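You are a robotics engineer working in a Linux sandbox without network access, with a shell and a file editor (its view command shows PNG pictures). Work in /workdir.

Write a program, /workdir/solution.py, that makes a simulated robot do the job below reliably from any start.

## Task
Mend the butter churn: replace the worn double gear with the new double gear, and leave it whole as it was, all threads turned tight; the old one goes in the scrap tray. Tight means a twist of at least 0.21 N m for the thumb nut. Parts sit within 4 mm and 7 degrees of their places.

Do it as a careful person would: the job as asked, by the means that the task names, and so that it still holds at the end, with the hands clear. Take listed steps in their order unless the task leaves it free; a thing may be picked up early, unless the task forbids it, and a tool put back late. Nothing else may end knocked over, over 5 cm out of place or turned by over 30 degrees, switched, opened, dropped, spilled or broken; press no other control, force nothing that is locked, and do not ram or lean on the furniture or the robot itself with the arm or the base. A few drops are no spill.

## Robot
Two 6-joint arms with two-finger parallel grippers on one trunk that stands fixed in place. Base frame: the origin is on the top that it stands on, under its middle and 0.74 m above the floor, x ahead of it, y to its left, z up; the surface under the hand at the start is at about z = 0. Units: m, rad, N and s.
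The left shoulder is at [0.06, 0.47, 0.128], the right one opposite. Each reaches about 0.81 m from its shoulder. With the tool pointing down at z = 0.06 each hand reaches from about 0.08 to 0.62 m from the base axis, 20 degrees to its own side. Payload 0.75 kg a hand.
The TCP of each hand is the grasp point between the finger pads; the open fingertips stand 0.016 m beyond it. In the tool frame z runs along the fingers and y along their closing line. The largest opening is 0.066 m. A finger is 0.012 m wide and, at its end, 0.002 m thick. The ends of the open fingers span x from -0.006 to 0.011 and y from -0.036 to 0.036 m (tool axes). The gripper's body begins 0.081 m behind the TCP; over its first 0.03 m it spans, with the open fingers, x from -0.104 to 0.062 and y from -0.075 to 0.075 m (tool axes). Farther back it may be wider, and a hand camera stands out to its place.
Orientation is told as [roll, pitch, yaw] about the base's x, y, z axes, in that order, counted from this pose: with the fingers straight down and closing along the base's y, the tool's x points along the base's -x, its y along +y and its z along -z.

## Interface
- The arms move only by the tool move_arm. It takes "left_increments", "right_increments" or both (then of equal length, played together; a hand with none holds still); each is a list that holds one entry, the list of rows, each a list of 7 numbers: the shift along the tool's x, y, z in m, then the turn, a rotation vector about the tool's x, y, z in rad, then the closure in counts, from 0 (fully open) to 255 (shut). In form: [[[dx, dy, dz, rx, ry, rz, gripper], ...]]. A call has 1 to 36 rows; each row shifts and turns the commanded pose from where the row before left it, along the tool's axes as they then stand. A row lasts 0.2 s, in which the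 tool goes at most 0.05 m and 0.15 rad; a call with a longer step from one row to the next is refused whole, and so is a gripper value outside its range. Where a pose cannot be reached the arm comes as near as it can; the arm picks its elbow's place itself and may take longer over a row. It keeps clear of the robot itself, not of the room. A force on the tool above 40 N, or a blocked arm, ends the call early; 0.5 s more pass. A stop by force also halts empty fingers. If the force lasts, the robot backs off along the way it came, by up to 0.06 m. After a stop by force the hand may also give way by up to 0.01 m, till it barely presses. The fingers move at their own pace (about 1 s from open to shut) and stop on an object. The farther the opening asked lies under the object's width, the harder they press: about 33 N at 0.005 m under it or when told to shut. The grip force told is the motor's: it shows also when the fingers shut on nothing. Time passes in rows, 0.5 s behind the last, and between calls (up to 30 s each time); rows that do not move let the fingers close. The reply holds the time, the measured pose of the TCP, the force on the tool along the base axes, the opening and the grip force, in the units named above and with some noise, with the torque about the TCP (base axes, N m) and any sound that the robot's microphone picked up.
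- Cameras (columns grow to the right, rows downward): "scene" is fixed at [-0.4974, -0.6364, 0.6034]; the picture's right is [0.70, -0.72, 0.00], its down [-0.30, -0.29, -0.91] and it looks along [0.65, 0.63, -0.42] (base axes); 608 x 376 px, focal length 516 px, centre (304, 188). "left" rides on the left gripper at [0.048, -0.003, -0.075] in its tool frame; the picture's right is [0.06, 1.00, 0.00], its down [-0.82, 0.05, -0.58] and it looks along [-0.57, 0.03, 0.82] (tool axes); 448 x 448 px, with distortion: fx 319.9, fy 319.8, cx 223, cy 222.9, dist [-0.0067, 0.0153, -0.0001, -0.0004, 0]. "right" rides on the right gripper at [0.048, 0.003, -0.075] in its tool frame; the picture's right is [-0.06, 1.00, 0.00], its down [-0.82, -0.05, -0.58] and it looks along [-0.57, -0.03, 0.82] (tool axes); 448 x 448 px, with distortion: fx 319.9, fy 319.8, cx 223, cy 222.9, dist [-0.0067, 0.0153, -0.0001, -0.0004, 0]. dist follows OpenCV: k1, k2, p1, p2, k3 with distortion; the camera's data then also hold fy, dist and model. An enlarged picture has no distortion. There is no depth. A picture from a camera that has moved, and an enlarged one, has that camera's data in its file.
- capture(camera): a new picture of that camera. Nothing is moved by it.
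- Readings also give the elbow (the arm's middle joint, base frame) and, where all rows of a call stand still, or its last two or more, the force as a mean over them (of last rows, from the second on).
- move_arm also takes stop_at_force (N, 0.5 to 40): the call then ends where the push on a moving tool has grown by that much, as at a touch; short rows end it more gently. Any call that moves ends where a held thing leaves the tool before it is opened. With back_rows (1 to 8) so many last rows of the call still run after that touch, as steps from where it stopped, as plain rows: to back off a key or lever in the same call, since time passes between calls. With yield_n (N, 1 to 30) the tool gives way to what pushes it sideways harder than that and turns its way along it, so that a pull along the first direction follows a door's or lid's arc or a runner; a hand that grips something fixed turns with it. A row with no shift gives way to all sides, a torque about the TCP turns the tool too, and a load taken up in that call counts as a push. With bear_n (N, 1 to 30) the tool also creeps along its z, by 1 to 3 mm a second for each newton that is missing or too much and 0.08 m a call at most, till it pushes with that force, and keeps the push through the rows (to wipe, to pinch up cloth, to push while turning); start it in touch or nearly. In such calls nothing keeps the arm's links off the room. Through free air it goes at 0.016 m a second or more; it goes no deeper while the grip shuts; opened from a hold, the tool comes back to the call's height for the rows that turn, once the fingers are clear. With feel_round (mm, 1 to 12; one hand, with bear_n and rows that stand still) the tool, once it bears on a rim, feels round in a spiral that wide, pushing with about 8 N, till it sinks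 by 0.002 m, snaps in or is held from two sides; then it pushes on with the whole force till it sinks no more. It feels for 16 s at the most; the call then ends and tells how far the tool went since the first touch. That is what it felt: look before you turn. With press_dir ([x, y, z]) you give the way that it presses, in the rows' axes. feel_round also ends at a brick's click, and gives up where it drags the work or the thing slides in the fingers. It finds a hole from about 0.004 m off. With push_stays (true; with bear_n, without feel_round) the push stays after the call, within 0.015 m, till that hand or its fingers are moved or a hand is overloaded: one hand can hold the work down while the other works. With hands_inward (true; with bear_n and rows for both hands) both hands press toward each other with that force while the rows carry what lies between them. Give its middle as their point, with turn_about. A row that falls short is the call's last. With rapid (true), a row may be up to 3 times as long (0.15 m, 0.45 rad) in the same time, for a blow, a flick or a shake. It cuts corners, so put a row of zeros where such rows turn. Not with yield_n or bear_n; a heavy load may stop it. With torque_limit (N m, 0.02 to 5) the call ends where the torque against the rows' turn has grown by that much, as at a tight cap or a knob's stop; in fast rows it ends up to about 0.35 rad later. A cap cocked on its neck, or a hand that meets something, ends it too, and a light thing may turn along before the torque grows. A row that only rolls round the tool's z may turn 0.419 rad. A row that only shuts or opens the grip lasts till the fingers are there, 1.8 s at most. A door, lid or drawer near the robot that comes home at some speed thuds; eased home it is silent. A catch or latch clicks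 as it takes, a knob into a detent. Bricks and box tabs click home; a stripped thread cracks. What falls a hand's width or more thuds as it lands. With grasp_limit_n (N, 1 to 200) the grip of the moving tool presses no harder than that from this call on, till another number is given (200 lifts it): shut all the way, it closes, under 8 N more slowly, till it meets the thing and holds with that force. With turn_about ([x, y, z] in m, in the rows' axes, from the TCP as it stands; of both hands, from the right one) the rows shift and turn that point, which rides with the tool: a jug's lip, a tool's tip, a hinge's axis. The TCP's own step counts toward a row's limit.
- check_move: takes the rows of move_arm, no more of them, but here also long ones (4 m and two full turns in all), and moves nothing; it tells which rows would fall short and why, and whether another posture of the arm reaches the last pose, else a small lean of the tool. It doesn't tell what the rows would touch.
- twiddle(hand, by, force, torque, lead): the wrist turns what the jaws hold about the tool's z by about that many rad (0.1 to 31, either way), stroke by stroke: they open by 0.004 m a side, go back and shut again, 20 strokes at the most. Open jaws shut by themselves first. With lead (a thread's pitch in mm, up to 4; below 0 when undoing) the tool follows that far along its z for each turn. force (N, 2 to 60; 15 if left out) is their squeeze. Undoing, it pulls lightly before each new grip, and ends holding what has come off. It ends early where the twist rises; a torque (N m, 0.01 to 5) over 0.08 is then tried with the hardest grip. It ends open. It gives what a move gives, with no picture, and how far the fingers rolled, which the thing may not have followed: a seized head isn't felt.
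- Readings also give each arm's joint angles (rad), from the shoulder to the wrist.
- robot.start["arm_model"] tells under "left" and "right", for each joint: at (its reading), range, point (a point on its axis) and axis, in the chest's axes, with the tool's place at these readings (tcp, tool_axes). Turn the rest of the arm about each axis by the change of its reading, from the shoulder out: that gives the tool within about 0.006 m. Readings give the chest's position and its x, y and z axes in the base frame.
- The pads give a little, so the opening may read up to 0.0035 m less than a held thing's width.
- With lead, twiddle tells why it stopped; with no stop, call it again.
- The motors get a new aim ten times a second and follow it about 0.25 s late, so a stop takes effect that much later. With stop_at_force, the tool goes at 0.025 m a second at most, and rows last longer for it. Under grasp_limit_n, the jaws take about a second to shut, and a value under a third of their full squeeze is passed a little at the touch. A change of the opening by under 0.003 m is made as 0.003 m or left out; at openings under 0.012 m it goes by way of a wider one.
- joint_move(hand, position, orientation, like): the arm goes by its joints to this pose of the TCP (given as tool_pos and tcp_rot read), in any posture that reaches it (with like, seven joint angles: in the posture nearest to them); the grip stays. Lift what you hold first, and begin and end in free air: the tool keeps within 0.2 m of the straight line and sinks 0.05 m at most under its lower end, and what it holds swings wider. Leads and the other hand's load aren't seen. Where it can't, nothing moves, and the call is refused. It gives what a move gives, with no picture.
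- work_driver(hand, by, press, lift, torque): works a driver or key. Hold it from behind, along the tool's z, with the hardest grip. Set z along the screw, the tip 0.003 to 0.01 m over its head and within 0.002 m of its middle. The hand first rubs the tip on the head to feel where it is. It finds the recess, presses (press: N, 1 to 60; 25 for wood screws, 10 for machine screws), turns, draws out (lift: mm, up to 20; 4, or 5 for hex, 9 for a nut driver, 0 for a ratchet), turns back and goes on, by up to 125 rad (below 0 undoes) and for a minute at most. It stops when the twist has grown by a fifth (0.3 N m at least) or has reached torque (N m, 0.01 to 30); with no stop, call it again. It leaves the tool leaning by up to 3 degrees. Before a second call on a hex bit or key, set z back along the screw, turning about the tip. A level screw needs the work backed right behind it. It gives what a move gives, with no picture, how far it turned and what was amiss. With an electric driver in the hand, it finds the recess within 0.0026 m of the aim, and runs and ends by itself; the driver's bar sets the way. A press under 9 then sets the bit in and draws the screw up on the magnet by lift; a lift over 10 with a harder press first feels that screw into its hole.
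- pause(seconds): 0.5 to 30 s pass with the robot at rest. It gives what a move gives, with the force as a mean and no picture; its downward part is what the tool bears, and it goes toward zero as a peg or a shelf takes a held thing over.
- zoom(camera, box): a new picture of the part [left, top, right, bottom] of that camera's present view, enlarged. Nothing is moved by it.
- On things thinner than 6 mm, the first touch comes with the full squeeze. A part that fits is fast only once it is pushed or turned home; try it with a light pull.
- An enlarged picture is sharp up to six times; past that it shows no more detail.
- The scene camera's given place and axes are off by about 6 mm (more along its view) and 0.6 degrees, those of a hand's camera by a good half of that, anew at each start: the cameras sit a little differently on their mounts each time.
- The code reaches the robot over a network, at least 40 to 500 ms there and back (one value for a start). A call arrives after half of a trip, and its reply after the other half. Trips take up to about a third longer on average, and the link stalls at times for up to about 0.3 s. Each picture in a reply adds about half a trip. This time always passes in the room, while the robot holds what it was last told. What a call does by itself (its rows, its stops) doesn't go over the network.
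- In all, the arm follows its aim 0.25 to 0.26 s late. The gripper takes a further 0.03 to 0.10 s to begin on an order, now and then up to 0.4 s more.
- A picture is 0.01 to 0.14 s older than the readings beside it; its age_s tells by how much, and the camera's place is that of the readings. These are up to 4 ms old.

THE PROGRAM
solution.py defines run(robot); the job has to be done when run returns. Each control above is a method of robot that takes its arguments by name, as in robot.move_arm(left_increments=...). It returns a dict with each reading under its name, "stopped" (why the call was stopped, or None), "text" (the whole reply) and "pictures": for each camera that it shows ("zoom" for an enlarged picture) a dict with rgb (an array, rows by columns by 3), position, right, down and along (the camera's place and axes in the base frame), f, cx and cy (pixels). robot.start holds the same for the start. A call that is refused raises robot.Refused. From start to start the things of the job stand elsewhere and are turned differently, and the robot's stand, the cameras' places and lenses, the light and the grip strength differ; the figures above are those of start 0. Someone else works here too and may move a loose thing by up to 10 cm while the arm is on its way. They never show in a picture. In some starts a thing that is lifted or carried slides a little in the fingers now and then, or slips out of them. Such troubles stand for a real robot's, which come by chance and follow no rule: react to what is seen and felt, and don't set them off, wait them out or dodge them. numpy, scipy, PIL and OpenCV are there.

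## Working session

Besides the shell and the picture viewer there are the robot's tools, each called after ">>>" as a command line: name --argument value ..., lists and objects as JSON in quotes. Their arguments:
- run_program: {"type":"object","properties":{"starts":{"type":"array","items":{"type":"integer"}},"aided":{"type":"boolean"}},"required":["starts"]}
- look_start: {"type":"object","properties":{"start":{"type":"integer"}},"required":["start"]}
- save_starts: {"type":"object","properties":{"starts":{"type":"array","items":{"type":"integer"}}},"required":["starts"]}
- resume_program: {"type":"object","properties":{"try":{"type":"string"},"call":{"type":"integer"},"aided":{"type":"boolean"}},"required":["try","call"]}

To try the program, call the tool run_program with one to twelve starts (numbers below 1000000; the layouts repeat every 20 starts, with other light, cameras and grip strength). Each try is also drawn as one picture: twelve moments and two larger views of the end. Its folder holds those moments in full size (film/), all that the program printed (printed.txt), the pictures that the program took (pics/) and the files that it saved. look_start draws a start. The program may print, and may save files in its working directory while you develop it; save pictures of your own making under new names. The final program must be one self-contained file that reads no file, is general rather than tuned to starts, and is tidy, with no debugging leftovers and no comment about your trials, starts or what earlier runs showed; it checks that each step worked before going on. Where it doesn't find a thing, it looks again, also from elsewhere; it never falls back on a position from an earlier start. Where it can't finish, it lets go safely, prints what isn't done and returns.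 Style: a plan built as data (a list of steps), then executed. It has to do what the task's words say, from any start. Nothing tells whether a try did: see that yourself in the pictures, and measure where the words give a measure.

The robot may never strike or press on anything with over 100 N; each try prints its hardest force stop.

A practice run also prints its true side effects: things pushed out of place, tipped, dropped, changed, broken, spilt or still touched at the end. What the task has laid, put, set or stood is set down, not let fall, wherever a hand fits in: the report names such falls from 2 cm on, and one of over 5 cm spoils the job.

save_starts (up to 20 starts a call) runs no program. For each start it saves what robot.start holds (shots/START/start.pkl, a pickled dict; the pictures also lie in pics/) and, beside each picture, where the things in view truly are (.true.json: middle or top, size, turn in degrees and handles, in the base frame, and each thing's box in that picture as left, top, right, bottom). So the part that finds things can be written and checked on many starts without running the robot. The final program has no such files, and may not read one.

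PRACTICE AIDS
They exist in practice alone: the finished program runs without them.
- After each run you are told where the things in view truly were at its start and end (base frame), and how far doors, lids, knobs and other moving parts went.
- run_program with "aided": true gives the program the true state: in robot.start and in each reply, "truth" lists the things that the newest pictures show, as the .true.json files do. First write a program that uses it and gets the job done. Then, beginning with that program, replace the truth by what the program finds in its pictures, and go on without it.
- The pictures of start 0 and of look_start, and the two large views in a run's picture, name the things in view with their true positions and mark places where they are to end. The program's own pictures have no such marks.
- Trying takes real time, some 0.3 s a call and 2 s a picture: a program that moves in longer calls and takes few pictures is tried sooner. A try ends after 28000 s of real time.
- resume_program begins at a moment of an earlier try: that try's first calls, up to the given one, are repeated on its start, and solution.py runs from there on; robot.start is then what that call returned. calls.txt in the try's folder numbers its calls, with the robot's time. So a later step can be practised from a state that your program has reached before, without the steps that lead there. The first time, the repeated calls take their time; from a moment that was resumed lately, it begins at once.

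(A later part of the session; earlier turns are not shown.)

```bash
cd /workdir && diff -r src_047 src | head -700
```

```text
diff -r src_047/a_geometry.py src/a_geometry.py
27a28,31
> class Stopped(Failed):
>     """A hand did not get to a posture."""
> 
> 
diff -r src_047/b_things.py src/b_things.py
48a49,59
> def standing_card(half_width, foot, top, back):
>     """A board that leans over a flat base, given by three points of its side; the room between them is filled in."""
>     board = Solid([(x, y + thick, z) for x in (-half_width, half_width) for y, z in (foot, top) for thick in (0, .5)])
>     corners, n = np.add([foot, top, back], [(2, 1), (0, -2), (-2, 1)]), 24
>     filling = [(x, *np.array([i, j, n - i - j]) @ corners / n)
>                for k, x in enumerate(np.linspace(1 - half_width, half_width - 1, 35))
>                for i in range(n + 1) for j in range(n + 1 - i) if k in (0, 34) or 0 in (i, j)]
>     return Shape([board, block(-half_width, half_width, foot[0] + 3, back[0], 1.2, 1.5), Solid(filling, drawn=False)])
> 
> 
> LEAFLET = standing_card(209, (-93, 2), (57, 263), (96.5, 2))
256c267,268
<     loose = [Part('new gear', double_gear(None), **gear), Thing('scrap tray', TRAY, 180 * DEG)]
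---
>     loose = [Part('new gear', double_gear(None), **gear), Thing('scrap tray', TRAY, 180 * DEG),
>              Thing('leaflet', LEAFLET)]
diff -r src_047/c_vision.py src/c_vision.py
183a184,187
> def ridge_ways(normals):
>     return np.round(np.arctan2(normals[:, 1], normals[:, 0]) * 8 / np.pi).astype(int) % 8
> 
> 
237c241
<     ways = np.round(np.arctan2(normals[:, 1], normals[:, 0]) * 8 / np.pi).astype(int) % 8
---
>     ways = ridge_ways(normals)
260a265,278
> 
> 
> def shuffled(views, shape, guess, others, steps):
>     """Tries steps over the table, and returns the pose in which the edges show best in all views, and how well."""
>     moves, merit, count = np.array([guess @ pose([x, y, 0]) @ yawed(yaw) for x, y, yaw in steps]), 0, 200
>     for view in views:
>         P, D = view.edges([(shape, guess)], others + view.fingers, 12.)
>         if len(P) > 10:
>             rough, ways = view.halved(), ridge_ways(view.across(P, D)[1])
>             moved = np.einsum('kij,nj->kni', moves[:, :3, :3], apply(inv(guess), P)) + moves[:, None, :3, 3]
>             u, v = rough.project(moved.reshape(-1, 3)).round().astype(int).clip(0, rough.size - 1).T
>             merit += np.array(rough.ridges)[np.tile(ways, len(moves)), v, u].reshape(len(moves), -1).sum(1)
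>             count += len(P)
>     return moves[np.argmax(merit)], np.max(merit) / count
diff -r src_047/d_arms.py src/d_arms.py
7a8
> SIDEWAYS = 1.1     # how far an arm may face away from its tool
160,161c161,162
<         q = self.solve(goal, q)
<         if q is None:
---
>         facing, q = q[0], self.solve(goal, q)
>         if q is None or abs(wrapped(q[0] - facing)) > SIDEWAYS:
232c233,234
<             q = self.posture(pose(eye - aimed @ self.mount[:3, 3], aimed))
---
>             tool = pose(eye - aimed @ self.mount[:3, 3], aimed)
>             q = self.posture(tool) if length(tool[:2, 3] - self.shoulder[:2]) > .14 else None
diff -r src_047/e_room.py src/e_room.py
60a61,74
>     def stand_of(self, shape, yaws):
>         """The pose in which a shape's foot covers no bare table and has bare table before it and at its sides."""
>         x, y, _ = shape.corners.max(0)
>         under = np.array(list(product(np.linspace(-x, x, 15), np.linspace(-y, y, 7), [0]))) * .95
>         round_it = np.array([*product(np.linspace(-x, x, 15), [-y - .025], [0]),
>                              *product((-x - .025, x + .025), np.linspace(-y, 0, 5), [0])])
>         spots, stands = self.cells[::2, ::2][self.table[::2, ::2]], []
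>         for yaw in yaws:
>             inside, outside = (self.at(self.bare, spots[:, None] + apply(yawed(yaw), P)).mean(1)
>                                for P in (under, round_it))
>             merit = outside - 4 * inside
>             stands.append((merit.max(), pose(spots[merit.argmax()]) @ yawed(yaw)))
>         return max(stands, key=lambda stand: stand[0])[1]
> 
diff -r src_047/f_senses.py src/f_senses.py
25c25
<         self.busy = None
---
>         self.busy, self.blocked = None, []
32c32,33
<         unknown = [member for thing in self.things.values() if thing.place is None for member in self.group(thing)]
---
>         unknown = [member for thing in self.things.values() for member in self.group(thing)
>                    if thing.place is None or (thing.missing and thing.on is None and isinstance(thing, Part))]
64c65,66
<             raise Failed(f'the {hand.side} hand has no clear way')
---
>             raise Stopped(f'the {hand.side} hand has no clear way')
>         way = np.array([hand.q, *path])
66c68,73
<             raise Failed(f'the {hand.side} hand was stopped on its way')
---
>             hand.follow(way[:max(1, length(way - hand.q).argmin())][::-1][:4], step=.015)
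>             raise Stopped(f'the {hand.side} hand was stopped on its way')
> 
>     def setbacks(self, hand, tool):
>         """How often a hand has failed to get to about that pose."""
>         return sum(other is hand and apart(tool, goal) < .03 for other, goal in self.blocked)
76,78c83,90
<         for q in hand.vantages(point, distance, turn, lean):
<             eye = apply(hand.forward(q), hand.mount[:3, 3])
<             if envelope.of_arm(q) > 15 * MM and hidden(eye, point + RING, past).mean() < .4:
---
> 
>         def good(q):
>             tool = hand.forward(q)
>             return (envelope.of_arm(q) > 15 * MM and not self.setbacks(hand, tool)
>                     and hidden(apply(tool, hand.mount[:3, 3]), point + RING, past).mean() < .4)
> 
>         for q in islice(filter(good, hand.vantages(point, distance, turn, lean)), 3):
>             try:
80a93,94
>             except Stopped:
>                 self.blocked.append((hand, hand.forward(q)))
232c246
<             view = self.look_at(hand, point, distance, turn, past=self.items(but=self.group(thing)))
---
>             view = self.look_at(hand, point, distance, turn, past=self.items(but=self.group(thing)) + self.room.body)
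324a339
>         self.find_leaflet(views)
336a352,361
> 
>     def find_leaflet(self, views):
>         """Makes out just where the leaflet stands. Failing that, it is given the wide berth of a strange thing."""
>         T = self.room.stand_of(LEAFLET, np.arange(-135, -44, 3) * DEG)
>         for shift, turn in ((6 * MM, 1.2 * DEG), (2 * MM, .4 * DEG)):
>             steps = np.array(list(product(range(-6, 7), repeat=3))) * [shift, shift, turn]
>             T, merit = shuffled(views, LEAFLET, T, self.items() + self.room.body, steps)
>         if merit > .18:
>             self.things['leaflet'].put(T, None)
>             self.room.chart(views, self.items())
diff -r src_047/g_choices.py src/g_choices.py
13c13
<         self.reserved, self.blocked = {}, []
---
>         self.reserved = {}
36d35
<             setbacks = sum(other is hand and apart(tool, goal) < .03 for other, goal in self.blocked)
38c37
<             return clearance - strain - .02 * setbacks, clearance, T
---
>             return clearance - strain - .02 * self.setbacks(hand, tool) ** 5, clearance, T
```

>>> run_program --starts '[240,241,242,243,244,245,246,247,248,249]'

```text
start 240: the program ran to its end; ended at 1187 s after 580 calls; force stops 0; side effects: none; picture: runs/050_start240/film.png
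truly, at the start (base frame, m): churn frame middle [0.046, -0.198, 0.096], turned -58.0 degrees; churn jar middle [0.046, -0.198, 0.078], turned -58.0 degrees; churn paddle middle [0.046, -0.198, 0.094], turned -58.0 degrees; gear plate middle [0.046, -0.198, 0.148], turned -58.0 degrees; new double gear middle [0.123, -0.028, 0.011], turned 51.0 degrees; crank gear middle [0.046, -0.198, 0.183], turned -58.0 degrees; gear bridge middle [0.046, -0.198, 0.16], turned -58.0 degrees; churn crank middle [0.05, -0.196, 0.208], turned -58.0 degrees; crank cap middle [0.046, -0.198, 0.211], turned -58.0 degrees; thumb nut middle [0.008, -0.137, 0.186], turned -58.0 degrees; thumb nut middle [0.084, -0.259, 0.186], turned -58.0 degrees; worn double gear middle [0.018, -0.215, 0.153], turned -58.0 degrees; door gable middle [0.33, 0.525, 0.073], turned 90.0 degrees; window gable middle [0.27, 0.525, 0.073], turned 90.0 degrees; leaflet middle [0.377, -0.234, 0.133], turned -99.0 degrees; gingerbread wall middle [0.39, 0.525, 0.045], turned 90.0 degrees
truly, at the end (base frame, m): churn frame middle [0.045, -0.199, 0.096], turned -58.0 degrees; churn jar middle [0.045, -0.199, 0.078], turned -58.0 degrees; churn paddle middle [0.045, -0.199, 0.094], turned -58.0 degrees; gear plate middle [0.045, -0.199, 0.148], turned -58.0 degrees; new double gear middle [0.018, -0.217, 0.153], turned 15.0 degrees; crank gear middle [0.046, -0.199, 0.183], turned -58.0 degrees; gear bridge middle [0.045, -0.199, 0.16], turned -58.0 degrees; churn crank middle [0.05, -0.196, 0.208], turned -58.0 degrees; crank cap middle [0.045, -0.199, 0.21], turned 4.0 degrees; thumb nut middle [0.007, -0.138, 0.185], turned -176.0 degrees; thumb nut middle [0.084, -0.26, 0.185], turned -141.0 degrees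; worn double gear middle [0.09, 0.148, 0.015], turned 152.0 degrees; churn scrap top [0.089, 0.146, 0.004], turned -73.0 degrees; window gable middle [0.27, 0.525, 0.073], turned 90.0 degrees; door gable middle [0.33, 0.525, 0.073], turned 90.0 degrees; gingerbread wall middle [0.39, 0.525, 0.045], turned 90.0 degrees

start 241: the program ran to its end; ended at 1156 s after 598 calls; force stops 0; side effects: none; picture: runs/050_start241/film.png
truly, at the start (base frame, m): churn frame middle [0.18, -0.143, 0.096], turned -122.0 degrees; churn jar middle [0.181, -0.143, 0.078], turned -122.0 degrees; churn paddle middle [0.181, -0.143, 0.094], turned -122.0 degrees; gear plate middle [0.181, -0.143, 0.148], turned -122.0 degrees; small gear middle [0.181, -0.143, 0.148], turned -122.0 degrees; new double gear middle [0.153, 0.102, 0.011], turned -78.0 degrees; crank gear middle [0.181, -0.143, 0.183], turned -122.0 degrees; gear bridge middle [0.181, -0.143, 0.16], turned -122.0 degrees; crank collar middle [0.181, -0.143, 0.183], turned -122.0 degrees; churn crank middle [0.184, -0.146, 0.208], turned -122.0 degrees; crank cap middle [0.181, -0.143, 0.211], turned -122.0 degrees; thumb nut middle [0.218, -0.082, 0.186], turned -122.0 degrees; thumb nut middle [0.143, -0.204, 0.186], turned -122.0 degrees; worn double gear middle [0.153, -0.126, 0.153], turned -122.0 degrees; churn scrap top [0.309, 0.089, 0.004], turned 106.0 degrees; window gable middle [0.32, 0.575, 0.073], turned 90.0 degrees
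truly, at the end (base frame, m): churn frame middle [0.175, -0.144, 0.096], turned -119.0 degrees; churn jar middle [0.175, -0.144, 0.078], turned -118.0 degrees; churn paddle middle [0.175, -0.144, 0.094], turned -118.0 degrees; gear plate middle [0.174, -0.144, 0.148], turned -118.0 degrees; small gear middle [0.175, -0.144, 0.148], turned -118.0 degrees; new double gear middle [0.146, -0.129, 0.153], turned 169.0 degrees; crank gear middle [0.175, -0.145, 0.183], turned -118.0 degrees; gear bridge middle [0.175, -0.144, 0.16], turned -119.0 degrees; crank collar middle [0.175, -0.144, 0.182], turned -52.0 degrees; churn crank middle [0.179, -0.147, 0.208], turned -117.0 degrees; crank cap middle [0.175, -0.145, 0.21], turned 122.0 degrees; thumb nut middle [0.21, -0.081, 0.185], turned 74.0 degrees; thumb nut middle [0.141, -0.207, 0.185], turned 98.0 degrees; worn double gear middle [0.308, 0.091, 0.015], turned 15.0 degrees; churn scrap top [0.309, 0.089, 0.004], turned 106.0 degrees; window gable middle [0.32, 0.575, 0.073], turned 90.0 degrees
lay_aside bridge: the part slipped out of the right hand
fit new gear: the part slipped out of the right hand

start 242: the program ran to its end; ended at 844 s after 397 calls; force stops 0; side effects: none; picture: runs/050_start242/film.png
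truly, at the start (base frame, m): churn frame middle [0.204, -0.103, 0.096], turned -101.0 degrees; churn jar middle [0.204, -0.103, 0.078], turned -101.0 degrees; churn paddle middle [0.204, -0.103, 0.094], turned -101.0 degrees; gear plate middle [0.204, -0.103, 0.148], turned -101.0 degrees; new double gear middle [0.271, 0.092, 0.011], turned -134.0 degrees; crank gear middle [0.204, -0.103, 0.183], turned -101.0 degrees; gear bridge middle [0.204, -0.103, 0.16], turned -101.0 degrees; crank collar middle [0.204, -0.103, 0.183], turned -101.0 degrees; churn crank middle [0.209, -0.104, 0.208], turned -101.0 degrees; crank cap middle [0.204, -0.103, 0.211], turned -101.0 degrees; thumb nut middle [0.217, -0.032, 0.186], turned -101.0 degrees; thumb nut middle [0.191, -0.174, 0.186], turned -101.0 degrees; worn double gear middle [0.172, -0.097, 0.153], turned -101.0 degrees; churn scrap top [0.151, 0.22, 0.004], turned -56.0 degrees; leaflet middle [0.428, -0.292, 0.133], turned -89.0 degrees; window gable middle [0.32, 0.575, 0.073], turned 90.0 degrees
truly, at the end (base frame, m): churn frame middle [0.204, -0.104, 0.096], turned -101.0 degrees; churn jar middle [0.204, -0.104, 0.078], turned -101.0 degrees; churn paddle middle [0.204, -0.104, 0.094], turned -103.0 degrees; gear plate middle [0.204, -0.105, 0.148], turned -100.0 degrees; new double gear middle [0.172, -0.099, 0.153], turned 8.0 degrees; crank gear middle [0.204, -0.104, 0.183], turned -101.0 degrees; gear bridge middle [0.205, -0.104, 0.16], turned -101.0 degrees; crank collar middle [0.101, -0.217, 0.005], turned 29.0 degrees; churn crank middle [0.276, -0.254, 0.021], turned -15.0 degrees; crank cap middle [0.218, -0.326, 0.008], turned -16.0 degrees; thumb nut middle [0.23, -0.374, 0.008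], turned 169.0 degrees; thumb nut middle [0.023, -0.232, 0.008], turned -107.0 degrees; worn double gear middle [0.151, 0.221, 0.015], turned 124.0 degrees; churn scrap top [0.151, 0.22, 0.004], turned -56.0 degrees; window gable middle [0.32, 0.575, 0.073], turned 90.0 degrees; door gable middle [0.38, 0.575, 0.073], turned 90.0 degrees
screw_on second nut: the part slipped out of the right hand
screw_on second nut: the second nut is out of reach
screw_on second nut: the second nut is out of reach
screw_on second nut: the second nut is out of reach
screw_on second nut: the second nut is out of reach
screw_on second nut: the second nut is out of reach
screw_on second nut: the second nut is out of reach
screw_on second nut: the second nut is out of reach
Not done: screw_on second nut; screw_on first nut; fit collar; fit crank; fit cap; rest

start 243: the program ran to its end; ended at 1191 s after 526 calls; force stops 0; side effects: none; picture: runs/050_start243/film.png
truly, at the start (base frame, m): churn frame middle [0.128, -0.23, 0.096], turned -29.0 degrees; churn jar middle [0.128, -0.23, 0.078], turned -29.0 degrees; churn paddle middle [0.128, -0.23, 0.094], turned -29.0 degrees; gear plate middle [0.128, -0.23, 0.148], turned -29.0 degrees; new double gear middle [0.296, 0.005, 0.011], turned -115.0 degrees; crank gear middle [0.128, -0.23, 0.183], turned -29.0 degrees; gear bridge middle [0.128, -0.23, 0.16], turned -29.0 degrees; crank collar middle [0.128, -0.23, 0.183], turned -29.0 degrees; churn crank middle [0.13, -0.226, 0.208], turned -29.0 degrees; crank cap middle [0.128, -0.23, 0.211], turned -29.0 degrees; thumb nut middle [0.065, -0.196, 0.186], turned -29.0 degrees; thumb nut middle [0.191, -0.265, 0.186], turned -29.0 degrees; worn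 double gear middle [0.112, -0.259, 0.153], turned -29.0 degrees; churn scrap top [0.171, 0.128, 0.004], turned -117.0 degrees; window gable middle [0.32, 0.575, 0.073], turned 90.0 degrees; leaflet middle [0.45, -0.275, 0.133], turned -99.0 degrees
truly, at the end (base frame, m): churn frame middle [0.126, -0.232, 0.096], turned -28.0 degrees; churn jar middle [0.126, -0.232, 0.078], turned -28.0 degrees; churn paddle middle [0.126, -0.232, 0.094], turned -28.0 degrees; gear plate middle [0.126, -0.232, 0.148], turned -28.0 degrees; new double gear middle [0.11, -0.26, 0.153], turned -100.0 degrees; crank gear middle [0.126, -0.232, 0.183], turned -29.0 degrees; gear bridge middle [0.126, -0.232, 0.16], turned -28.0 degrees; crank collar middle [0.126, -0.232, 0.182], turned -29.0 degrees; churn crank middle [0.129, -0.228, 0.208], turned -29.0 degrees; crank cap middle [0.126, -0.232, 0.21], turned 3.0 degrees; thumb nut middle [0.063, -0.198, 0.185], turned -156.0 degrees; thumb nut middle [0.19, -0.266, 0.185], turned 155.0 degrees; worn double gear middle [0.172, 0.128, 0.015], turned -117.0 degrees; churn scrap top [0.171, 0.128, 0.004], turned -117.0 degrees; window gable middle [0.32, 0.575, 0.073], turned 90.0 degrees; door gable middle [0.38, 0.575, 0.073], turned 90.0 degrees

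start 244: the program ran to its end; ended at 1274 s after 571 calls; force stops 0; side effects: none; picture: runs/050_start244/film.png
truly, at the start (base frame, m): churn frame middle [0.027, -0.202, 0.096], turned -74.0 degrees; churn jar middle [0.027, -0.202, 0.078], turned -74.0 degrees; churn paddle middle [0.027, -0.202, 0.094], turned -74.0 degrees; gear plate middle [0.027, -0.202, 0.148], turned -74.0 degrees; new double gear middle [0.166, 0.026, 0.011], turned -160.0 degrees; crank gear middle [0.027, -0.202, 0.183], turned -74.0 degrees; gear bridge middle [0.027, -0.202, 0.16], turned -74.0 degrees; crank collar middle [0.027, -0.202, 0.183], turned -74.0 degrees; churn crank middle [0.031, -0.2, 0.208], turned -74.0 degrees; crank cap middle [0.027, -0.202, 0.211], turned -74.0 degrees; thumb nut middle [0.007, -0.132, 0.186], turned -74.0 degrees; thumb nut middle [0.047, -0.271, 0.186], turned -74.0 degrees; worn double gear middle [-0.005, -0.211, 0.153], turned -74.0 degrees; churn scrap top [0.289, 0.086, 0.004], turned 81.0 degrees; door gable middle [0.33, 0.525, 0.073], turned 90.0 degrees; window gable middle [0.27, 0.525, 0.073], turned 90.0 degrees
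truly, at the end (base frame, m): churn frame middle [0.028, -0.202, 0.096], turned -73.0 degrees; churn jar middle [0.028, -0.202, 0.078], turned -73.0 degrees; churn paddle middle [0.028, -0.202, 0.094], turned -73.0 degrees; gear plate middle [0.028, -0.202, 0.148], turned -73.0 degrees; small gear middle [0.028, -0.202, 0.148], turned -73.0 degrees; new double gear middle [-0.003, -0.212, 0.153], turned -145.0 degrees; crank gear middle [0.029, -0.202, 0.183], turned -159.0 degrees; gear bridge middle [0.029, -0.202, 0.16], turned -73.0 degrees; crank collar middle [0.029, -0.203, 0.182], turned -103.0 degrees; churn crank middle [0.033, -0.201, 0.208], turned -73.0 degrees; crank cap middle [0.028, -0.202, 0.21], turned -12.0 degrees; thumb nut middle [0.007, -0.133, 0.185], turned -6.0 degrees; thumb nut middle [0.05, -0.271, 0.185], turned -135.0 degrees; worn double gear middle [0.289, 0.089, 0.015], turned 82.0 degrees; churn scrap top [0.289, 0.086, 0.004], turned 81.0 degrees; window gable middle [0.27, 0.525, 0.073], turned 90.0 degrees

start 245: the program ran to its end; ended at 1533 s after 740 calls; force stops 0; side effects: none; picture: runs/050_start245/film.png
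truly, at the start (base frame, m): churn frame middle [0.053, -0.173, 0.096], turned -82.0 degrees; churn jar middle [0.053, -0.173, 0.078], turned -82.0 degrees; churn paddle middle [0.053, -0.173, 0.094], turned -82.0 degrees; gear plate middle [0.053, -0.173, 0.148], turned -82.0 degrees; crank gear middle [0.053, -0.173, 0.183], turned -82.0 degrees; gear bridge middle [0.053, -0.173, 0.16], turned -82.0 degrees; churn crank middle [0.057, -0.172, 0.208], turned -82.0 degrees; crank cap middle [0.053, -0.173, 0.211], turned -82.0 degrees; thumb nut middle [0.042, -0.101, 0.186], turned -82.0 degrees; thumb nut middle [0.063, -0.244, 0.186], turned -82.0 degrees; worn double gear middle [0.021, -0.177, 0.153], turned -82.0 degrees; leaflet middle [0.297, -0.26, 0.133], turned -85.0 degrees; window gable middle [0.32, 0.575, 0.073], turned 90.0 degrees; door gable middle [0.38, 0.575, 0.073], turned 90.0 degrees; gingerbread wall middle [0.44, 0.575, 0.045], turned 90.0 degrees; biscuit rack middle [0.41, 0.575, 0.011], turned 90.0 degrees
truly, at the end (base frame, m): churn frame middle [0.053, -0.173, 0.096], turned -82.0 degrees; churn jar middle [0.053, -0.173, 0.078], turned -82.0 degrees; churn paddle middle [0.053, -0.173, 0.094], turned -82.0 degrees; gear plate middle [0.054, -0.172, 0.148], turned -82.0 degrees; new double gear middle [0.021, -0.177, 0.153], turned 63.0 degrees; crank gear middle [0.053, -0.173, 0.183], turned -83.0 degrees; gear bridge middle [0.053, -0.173, 0.16], turned -81.0 degrees; churn crank middle [0.057, -0.172, 0.208], turned -84.0 degrees; crank cap middle [0.053, -0.173, 0.21], turned 8.0 degrees; thumb nut middle [0.042, -0.101, 0.185], turned 18.0 degrees; thumb nut middle [0.063, -0.244, 0.185], turned -99.0 degrees; worn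 double gear middle [0.252, 0.193, 0.015], turned 81.0 degrees; churn scrap top [0.252, 0.194, 0.004], turned 82.0 degrees; window gable middle [0.32, 0.575, 0.073], turned 90.0 degrees; door gable middle [0.38, 0.575, 0.073], turned 90.0 degrees; leaflet middle [0.297, -0.26, 0.133], turned -85.0 degrees
lay_aside crank gear: the part slipped out of the left hand

start 246: the program ran to its end; ended at 1334 s after 595 calls; force stops 0; side effects: none; picture: runs/050_start246/film.png
truly, at the start (base frame, m): churn frame middle [0.199, -0.152, 0.096], turned -80.0 degrees; churn jar middle [0.199, -0.152, 0.078], turned -80.0 degrees; churn paddle middle [0.199, -0.152, 0.094], turned -80.0 degrees; gear plate middle [0.199, -0.152, 0.148], turned -80.0 degrees; new double gear middle [0.218, 0.282, 0.011], turned 123.0 degrees; crank gear middle [0.199, -0.152, 0.183], turned -80.0 degrees; gear bridge middle [0.199, -0.152, 0.16], turned -80.0 degrees; crank collar middle [0.199, -0.152, 0.183], turned -80.0 degrees; churn crank middle [0.203, -0.151, 0.208], turned -80.0 degrees; crank cap middle [0.199, -0.152, 0.211], turned -80.0 degrees; thumb nut middle [0.187, -0.081, 0.186], turned -80.0 degrees; thumb nut middle [0.211, -0.223, 0.186], turned -80.0 degrees; worn double gear middle [0.167, -0.157, 0.153], turned -80.0 degrees; churn scrap top [0.144, 0.157, 0.004], turned 41.0 degrees; window gable middle [0.32, 0.575, 0.073], turned 90.0 degrees; door gable middle [0.38, 0.575, 0.073], turned 90.0 degrees
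truly, at the end (base frame, m): churn frame middle [0.207, -0.158, 0.096], turned -83.0 degrees; churn jar middle [0.207, -0.158, 0.078], turned -83.0 degrees; churn paddle middle [0.207, -0.158, 0.094], turned -84.0 degrees; gear plate middle [0.208, -0.158, 0.148], turned -83.0 degrees; new double gear middle [0.176, -0.162, 0.153], turned -119.0 degrees; crank gear middle [0.208, -0.157, 0.183], turned -83.0 degrees; gear bridge middle [0.208, -0.157, 0.16], turned -83.0 degrees; crank collar middle [0.208, -0.157, 0.182], turned -23.0 degrees; churn crank middle [0.212, -0.157, 0.208], turned -83.0 degrees; crank cap middle [0.208, -0.158, 0.21], turned -53.0 degrees; thumb nut middle [0.199, -0.086, 0.185], turned 69.0 degrees; thumb nut middle [0.216, -0.229, 0.185], turned -173.0 degrees; worn double gear middle [0.145, 0.158, 0.015], turned 131.0 degrees; churn scrap top [0.144, 0.157, 0.004], turned 41.0 degrees; window gable middle [0.32, 0.575, 0.073], turned 90.0 degrees; door gable middle [0.38, 0.575, 0.073], turned 90.0 degrees

start 247: the program ran to its end; ended at 1487 s after 625 calls; force stops 0; side effects: none; picture: runs/050_start247/film.png
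truly, at the start (base frame, m): churn frame middle [0.155, -0.159, 0.096], turned -128.0 degrees; churn jar middle [0.155, -0.159, 0.078], turned -128.0 degrees; churn paddle middle [0.155, -0.159, 0.094], turned -128.0 degrees; gear plate middle [0.155, -0.159, 0.148], turned -128.0 degrees; new double gear middle [0.292, 0.142, 0.011], turned -144.0 degrees; crank gear middle [0.155, -0.159, 0.183], turned -128.0 degrees; gear bridge middle [0.155, -0.159, 0.16], turned -128.0 degrees; crank collar middle [0.155, -0.159, 0.183], turned -128.0 degrees; churn crank middle [0.159, -0.161, 0.208], turned -128.0 degrees; crank cap middle [0.155, -0.159, 0.211], turned -128.0 degrees; thumb nut middle [0.199, -0.102, 0.186], turned -128.0 degrees; thumb nut middle [0.111, -0.215, 0.186], turned -128.0 degrees; worn double gear middle [0.13, -0.139, 0.153], turned -128.0 degrees; churn scrap top [0.095, 0.141, 0.004], turned -97.0 degrees; window gable middle [0.32, 0.575, 0.073], turned 90.0 degrees; leaflet middle [0.403, -0.213, 0.133], turned -87.0 degrees
truly, at the end (base frame, m): churn frame middle [0.156, -0.159, 0.096], turned -129.0 degrees; churn jar middle [0.156, -0.159, 0.078], turned -129.0 degrees; churn paddle middle [0.156, -0.159, 0.094], turned -129.0 degrees; gear plate middle [0.157, -0.159, 0.148], turned -129.0 degrees; new double gear middle [0.131, -0.139, 0.153], turned 51.0 degrees; crank gear middle [0.156, -0.159, 0.183], turned -127.0 degrees; gear bridge middle [0.156, -0.159, 0.16], turned -129.0 degrees; crank collar middle [0.156, -0.159, 0.182], turned -130.0 degrees; churn crank middle [0.16, -0.162, 0.208], turned -125.0 degrees; crank cap middle [0.156, -0.159, 0.21], turned 141.0 degrees; thumb nut middle [0.201, -0.103, 0.185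], turned 125.0 degrees; thumb nut middle [0.111, -0.215, 0.185], turned 113.0 degrees; worn double gear middle [0.095, 0.141, 0.015], turned -8.0 degrees; churn scrap top [0.095, 0.141, 0.004], turned -97.0 degrees; window gable middle [0.32, 0.575, 0.073], turned 90.0 degrees; door gable middle [0.38, 0.575, 0.073], turned 90.0 degrees

start 248: the program ran to its end; ended at 1296 s after 667 calls; force stops 0; side effects: none; picture: runs/050_start248/film.png
truly, at the start (base frame, m): churn frame middle [0.182, -0.007, 0.096], turned -48.0 degrees; churn jar middle [0.182, -0.007, 0.078], turned -48.0 degrees; churn paddle middle [0.182, -0.007, 0.094], turned -48.0 degrees; gear plate middle [0.182, -0.007, 0.148], turned -48.0 degrees; new double gear middle [0.36, 0.127, 0.011], turned -111.0 degrees; crank gear middle [0.182, -0.007, 0.183], turned -48.0 degrees; gear bridge middle [0.182, -0.007, 0.16], turned -48.0 degrees; crank collar middle [0.182, -0.007, 0.183], turned -48.0 degrees; churn crank middle [0.185, -0.004, 0.208], turned -48.0 degrees; crank cap middle [0.182, -0.007, 0.211], turned -48.0 degrees; thumb nut middle [0.133, 0.046, 0.186], turned -48.0 degrees; thumb nut middle [0.23, -0.061, 0.186], turned -48.0 degrees; worn double gear middle [0.157, -0.029, 0.153], turned -48.0 degrees; scrap tray middle [0.056, 0.25, 0.011], turned -73.0 degrees; leaflet middle [0.478, -0.194, 0.133], turned -82.0 degrees
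truly, at the end (base frame, m): churn frame middle [0.179, -0.008, 0.096], turned -49.0 degrees; churn jar middle [0.179, -0.008, 0.078], turned -49.0 degrees; churn paddle middle [0.179, -0.008, 0.094], turned -49.0 degrees; gear plate middle [0.179, -0.009, 0.148], turned -49.0 degrees; new double gear middle [0.154, -0.03, 0.153], turned 167.0 degrees; crank gear middle [0.179, -0.009, 0.183], turned -50.0 degrees; gear bridge middle [0.179, -0.008, 0.16], turned -50.0 degrees; crank collar middle [0.18, -0.009, 0.182], turned -30.0 degrees; churn crank middle [0.183, -0.006, 0.208], turned -50.0 degrees; crank cap middle [0.18, -0.008, 0.21], turned 37.0 degrees; thumb nut middle [0.133, 0.047, 0.185], turned -82.0 degrees; thumb nut middle [0.226, -0.063, 0.185], turned 179.0 degrees; window gable middle [0.32, 0.575, 0.073], turned 90.0 degrees; door gable middle [0.38, 0.575, 0.073], turned 90.0 degrees; gingerbread wall middle [0.44, 0.575, 0.045], turned 90.0 degrees; biscuit rack middle [0.41, 0.575, 0.011], turned 90.0 degrees
unscrew second nut: the part slipped out of the right hand
fit cap: the part slipped out of the right hand
fit cap: the cap found no level place on the table
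fit cap: the cap found no level place on the table
fit cap: the right hand was stopped on its way
fit cap: the right hand does not reach

start 249: the program ran to its end; ended at 1139 s after 592 calls; force stops 0; side effects: none; picture: runs/050_start249/film.png
truly, at the start (base frame, m): churn frame middle [0.134, -0.216, 0.096], turned -139.0 degrees; churn jar middle [0.134, -0.216, 0.078], turned -139.0 degrees; churn paddle middle [0.134, -0.216, 0.094], turned -139.0 degrees; gear plate middle [0.134, -0.216, 0.148], turned -139.0 degrees; new double gear middle [0.242, 0.062, 0.011], turned -98.0 degrees; crank gear middle [0.134, -0.216, 0.183], turned -139.0 degrees; gear bridge middle [0.134, -0.216, 0.16], turned -139.0 degrees; crank collar middle [0.134, -0.216, 0.183], turned -139.0 degrees; churn crank middle [0.137, -0.219, 0.208], turned -139.0 degrees; crank cap middle [0.134, -0.216, 0.211], turned -139.0 degrees; thumb nut middle [0.188, -0.169, 0.186], turned -139.0 degrees; thumb nut middle [0.079, -0.263, 0.186], turned -139.0 degrees; worn double gear middle [0.113, -0.191, 0.153], turned -139.0 degrees; churn scrap top [0.041, 0.152, 0.004], turned 10.0 degrees; leaflet middle [0.421, -0.276, 0.133], turned -89.0 degrees; window gable middle [0.32, 0.575, 0.073], turned 90.0 degrees
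truly, at the end (base frame, m): churn frame middle [0.134, -0.216, 0.096], turned -141.0 degrees; churn jar middle [0.134, -0.216, 0.078], turned -141.0 degrees; churn paddle middle [0.134, -0.216, 0.094], turned -141.0 degrees; gear plate middle [0.134, -0.216, 0.148], turned -141.0 degrees; new double gear middle [0.113, -0.191, 0.153], turned 111.0 degrees; crank gear middle [0.134, -0.216, 0.183], turned -140.0 degrees; gear bridge middle [0.134, -0.216, 0.16], turned -141.0 degrees; crank collar middle [0.134, -0.215, 0.182], turned -113.0 degrees; churn crank middle [0.137, -0.219, 0.208], turned -141.0 degrees; crank cap middle [0.134, -0.216, 0.21], turned -170.0 degrees; thumb nut middle [0.19, -0.17, 0.185], turned 100.0 degrees; thumb nut middle [0.078, -0.262, 0.185], turned 80.0 degrees; worn double gear middle [0.041, 0.152, 0.015], turned 100.0 degrees; churn scrap top [0.041, 0.152, 0.004], turned 10.0 degrees; window gable middle [0.32, 0.575, 0.073], turned 90.0 degrees; door gable middle [0.38, 0.575, 0.073], turned 90.0 degrees
lay_aside cap: the cap found no level place on the table
```

```bash
cd /workdir && cp solution.py final_050.py && ls runs | grep 050 && cat dev/ends.py && for d in runs/050_*; do echo $d $(grep -c twiddle $d/calls.txt); done; python3 dev/ends.py runs/050_*
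```

```text
050_start240
050_start241
050_start242
050_start243
050_start244
050_start245
050_start246
050_start247
050_start248
050_start249
"""usage: ends.py runs... : the hand's last close picture and the end as the scene camera has it"""
import sys,glob,os,cv2,numpy as np
ims=[]
for d in sys.argv[1:]:
    a=cv2.imread(sorted(glob.glob(d+'/pics/*.png'))[-1]); b=cv2.imread(sorted(glob.glob(d+'/film/*.png'))[-1])
    a=cv2.resize(a[:330,40:410],(269,240),interpolation=cv2.INTER_AREA); h,w=b.shape[:2]
    b=cv2.resize(b[int(.3*h):int(.9*h),int(.1*w):int(.62*w)],(331,240),interpolation=cv2.INTER_CUBIC)
    im=np.hstack([a,b]); cv2.putText(im,d.split('start')[-1],(4,20),0,.7,(0,255,255),2); ims.append(im)
while len(ims)%3: ims.append(np.zeros_like(ims[0]))
cv2.imwrite('/workdir/pics/a.png',np.vstack([np.hstack(ims[k:k+3]) for k in range(0,len(ims),3)]))
runs/050_start240 2
runs/050_start241 2
runs/050_start242 0
runs/050_start243 2
runs/050_start244 2
runs/050_start245 2
runs/050_start246 2
runs/050_start247 2
runs/050_start248 2
runs/050_start249 2
```

View /workdir/runs/050_start242/film.png

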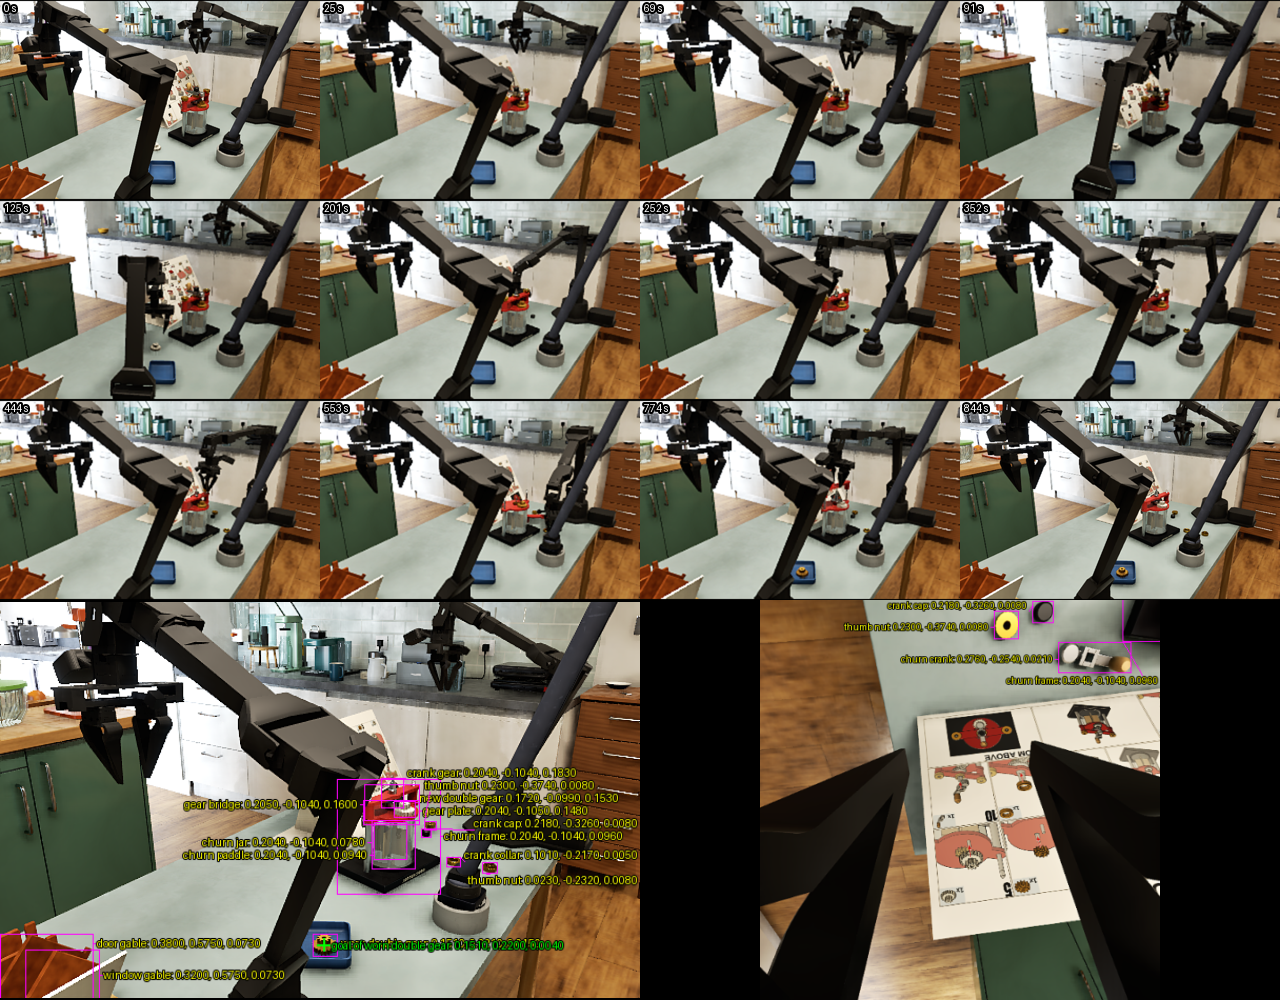

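View /workdir/pics/a.png

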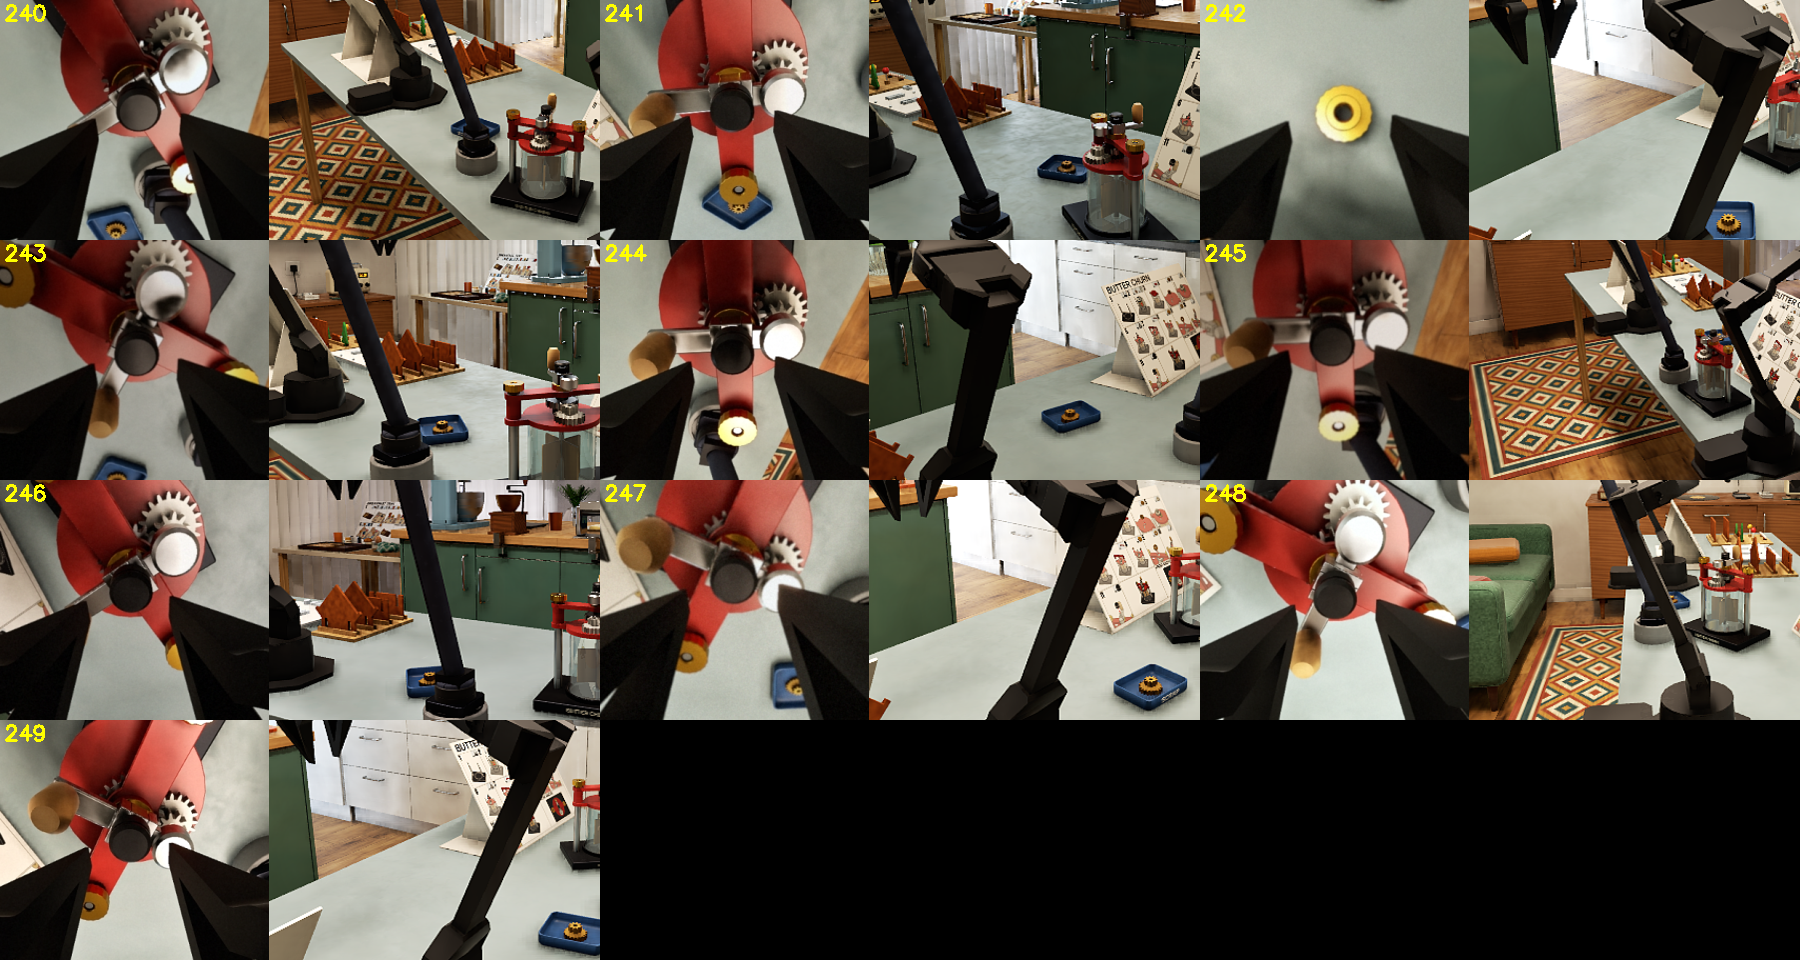

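View /workdir/runs/050_start248/film.png

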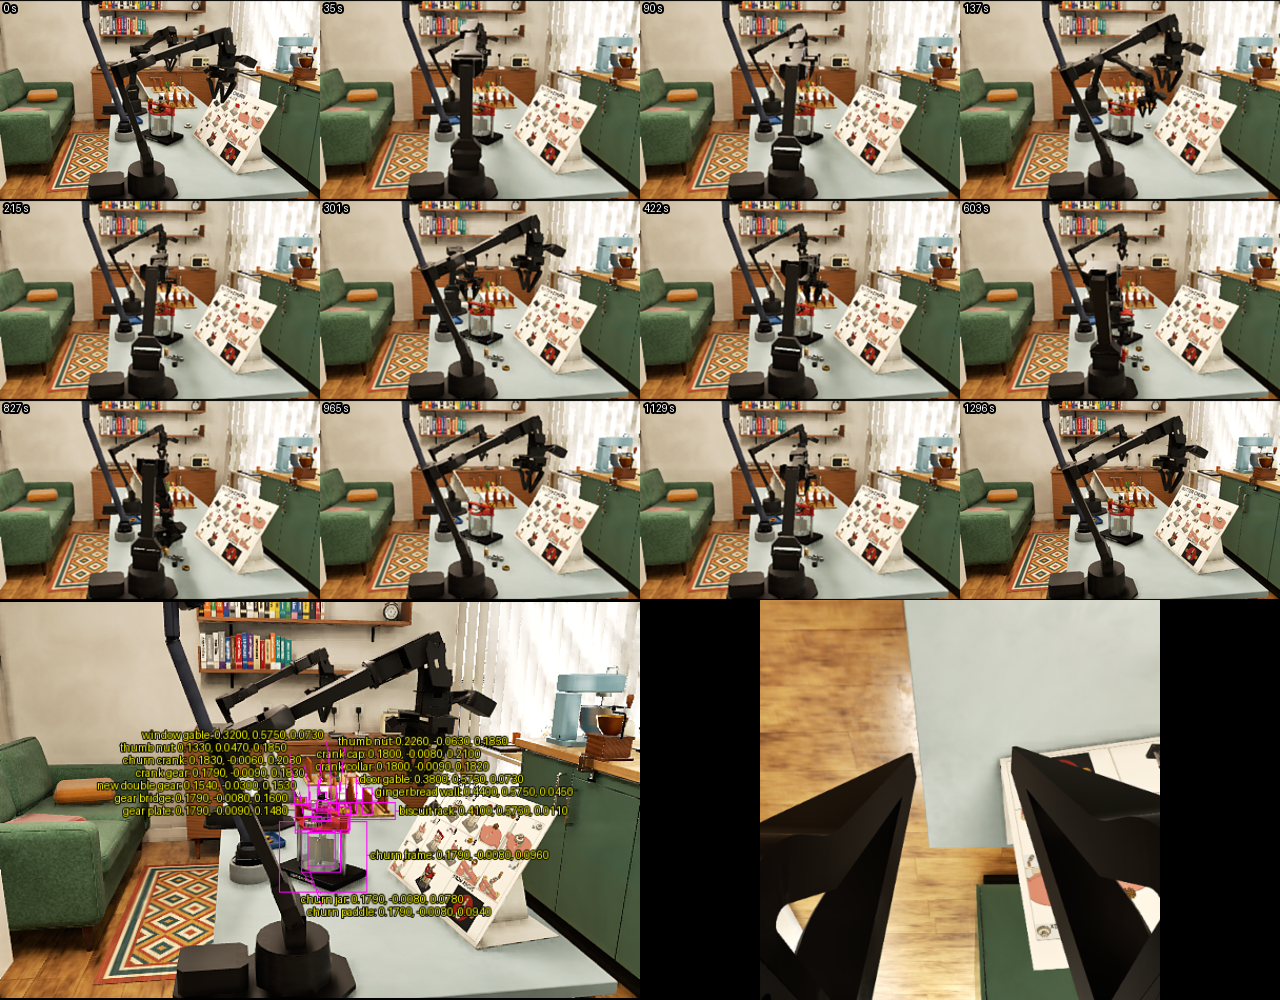

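```bash
cd /workdir && ls -l --time-style=full-iso solution.py runs/050_*/film.png runs/050_*/printed.txt | awk '{print $6,$7,$9}'; cat src/[a-z]_*.py | cmp - solution.py && echo same; ls runs/050_start240; for d in runs/050_*; do echo "== $d"; grep twiddle $d/calls.txt | cut -c1-260; cat $d/printed.txt | tail -3; done; grep -n "twiddle" -B22 -A16 solution.py | sed -n 1,140p; grep -nE "open\(|truth|pickle|import " solution.py
```

```text
1970-01-01 00:00:00.000000000 runs/050_start240/film.png
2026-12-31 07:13:21.044844140 runs/050_start240/printed.txt
1970-01-01 00:00:00.000000000 runs/050_start241/film.png
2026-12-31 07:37:12.130789078 runs/050_start241/printed.txt
1970-01-01 00:00:00.000000000 runs/050_start242/film.png
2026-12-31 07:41:18.942800877 runs/050_start242/printed.txt
1970-01-01 00:00:00.000000000 runs/050_start243/film.png
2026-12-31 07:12:32.102718323 runs/050_start243/printed.txt
1970-01-01 00:00:00.000000000 runs/050_start244/film.png
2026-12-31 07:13:02.131399036 runs/050_start244/printed.txt
1970-01-01 00:00:00.000000000 runs/050_start245/film.png
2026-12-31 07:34:02.746780024 runs/050_start245/printed.txt
1970-01-01 00:00:00.000000000 runs/050_start246/film.png
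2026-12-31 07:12:36.655584595 runs/050_start246/printed.txt
1970-01-01 00:00:00.000000000 runs/050_start247/film.png
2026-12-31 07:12:58.152512807 runs/050_start247/printed.txt
1970-01-01 00:00:00.000000000 runs/050_start248/film.png
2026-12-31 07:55:21.686841165 runs/050_start248/printed.txt
1970-01-01 00:00:00.000000000 runs/050_start249/film.png
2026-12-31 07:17:22.078732186 runs/050_start249/printed.txt
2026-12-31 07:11:30.374715372 solution.py
same
calls.txt
film
film.png
pics
printed.txt
solution.py
== runs/050_start240
427 903.6 s twiddle
511 1061.5 s twiddle
== runs/050_start241
455 907.2 s twiddle
530 1040.4 s twiddle
lay_aside bridge: the part slipped out of the right hand
fit new gear: the part slipped out of the right hand
== runs/050_start242
screw_on second nut: the second nut is out of reach
screw_on second nut: the second nut is out of reach
Not done: screw_on second nut; screw_on first nut; fit collar; fit crank; fit cap; rest
== runs/050_start243
394 923.4 s twiddle
463 1069.5 s twiddle
== runs/050_start244
433 994.0 s twiddle
509 1149.9 s twiddle
== runs/050_start245
523 1082.2 s twiddle
614 1264.4 s twiddle
lay_aside crank gear: the part slipped out of the left hand
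== runs/050_start246
454 1032.8 s twiddle
527 1189.2 s twiddle
== runs/050_start247
470 1148.9 s twiddle
559 1344.1 s twiddle
== runs/050_start248
473 954.9 s twiddle
555 1097.7 s twiddle
fit cap: the cap found no level place on the table
fit cap: the right hand was stopped on its way
fit cap: the right hand does not reach
== runs/050_start249
448 885.6 s twiddle
524 1031.6 s twiddle
lay_aside cap: the cap found no level place on the table
1114-    def grip(self, opening, **how):
1115-        self.set_opening(opening)
1116-        self.send([self.still()], **how)
1117-
1118-    def wiggle(self, radius, angle):
1119-        """Circles and turns to and fro under a light push, as one does with a part that sticks."""
1120-        phases = np.linspace(0, 4 * np.pi, 25)
1121-        size = np.minimum(1, np.minimum(phases, phases[::-1]) / 2)
1122-        poses = [pose(s * radius * np.array([np.cos(a), np.sin(a), 0]), spin(s * angle * np.sin(a / 2) * UP))
1123-                 for a, s in zip(phases, size)]
1124-        self.send([row for A, B in zip(poses, poses[1:]) for row in self.rows(inv(A) @ B)], bear_n=3)
1125-        self.forget_aim()
1126-
1127-    def roll(self, angle, rise=0., rate=.41):
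1128-        """Rows that turn the tool about its own axis, clockwise from above where the angle is positive."""
1129-        n = 1 + int(abs(angle) / rate)
1130-        self.aim[5] += angle
1131-        self.aim = self.chain.solve(backed(self.chain.forward(self.aim), rise), self.aim)
1132-        return [[0, 0, -rise / n, 0, 0, angle / n, self.closure]] * n
1133-
1134-    def twist(self, torque, pitch):
1135-        """Screws on with the hardest grip, and tells whether the twist rose to that torque. Ends open."""
1136:        self.note(self.call('twiddle', hand=self.side, by=3, force=30, torque=torque, lead=pitch / MM))
1137-        self.forget_aim()
1138-        return 'rose to the torque' in self.reply['text']
1139-
1140-
1141-class Calibration:
1142-    """Works out the bias of both hands from sightings of one thing that stands level on the table."""
1143-
1144-    SPREAD = np.tile(np.r_[np.array([2.5, 1.5, 1.5, 3.5, 3.5, 2]) * DEG, [.5 * MM] * 3, [.25 * DEG] * 3], 2)
1145-    NOISE = np.diag(np.r_[[.4 * MM] * 3, [.2 * DEG] * 3] ** 2)
1146-
1147-    def __init__(self, hands, pivot):
1148-        self.hands, self.pivot = hands, pivot
1149-        self.sightings = []
1150-
1151-    def add(self, view, found):
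1152-        """Takes in a sighting and returns the pose that it now gives."""
7:from contextlib import suppress
8:from dataclasses import dataclass, replace
9:from functools import cached_property
10:from itertools import chain, islice, product
12:import cv2
13:import numpy as np
14:from scipy import ndimage
15:from scipy.spatial import ConvexHull, cKDTree
16:from scipy.spatial.transform import Rotation
1204:    def open(self):
```

```bash
cd /workdir && grep -n "\.twist(" -B12 -A8 solution.py; grep -nE "^TIGHT|TORQUE" solution.py; python3 - <<'E'
import glob,cv2,numpy as np
b=cv2.imread(sorted(glob.glob('runs/050_start248/film/*.png'))[-1]); h,w=b.shape[:2]
a=cv2.resize(b[int(.5*h):int(.7*h),int(.33*w):int(.47*w)],(500,448),interpolation=cv2.INTER_CUBIC)
c=cv2.imread(sorted(glob.glob('runs/050_start245/pics/*.png'))[-1]); c=cv2.resize(c[60:284,110:334],(448,448),interpolation=cv2.INTER_CUBIC)
cv2.imwrite('pics/check_050.png',np.hstack([a,c]))
E
```

```text
2118-        else:
2119-            hand = self.insert(nut, short=THREAD)
2120-            nut.put(nut.T, self.churn)
2121-            hand.grip(nut.grip.opening)
2122-        low, high = self.roll_range(hand)
2123-        left = (THREAD / PITCH + 4) * 2 * np.pi
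2124-        while left > 0:
2125-            self.regrip(hand, nut, low, 12)
2126-            turned, ran_free = self.turn(hand, nut, high, torque_limit=.1)
2127-            left -= max(turned, 1)
2128-            if not ran_free:
2129-                self.regrip(hand, nut, (low + high) / 2, 200)
2130:                if any(hand.twist(torque, PITCH) for torque in TWISTS):
2131-                    break
2132-        self.let_go(hand, nut, self.churn)
2133-        self.check_seated(nut)
2134-        if left <= 0:
2135-            raise Failed(f'the {name} does not get tight')
2136-
2137-    # -- when something has gone wrong
2138-
```

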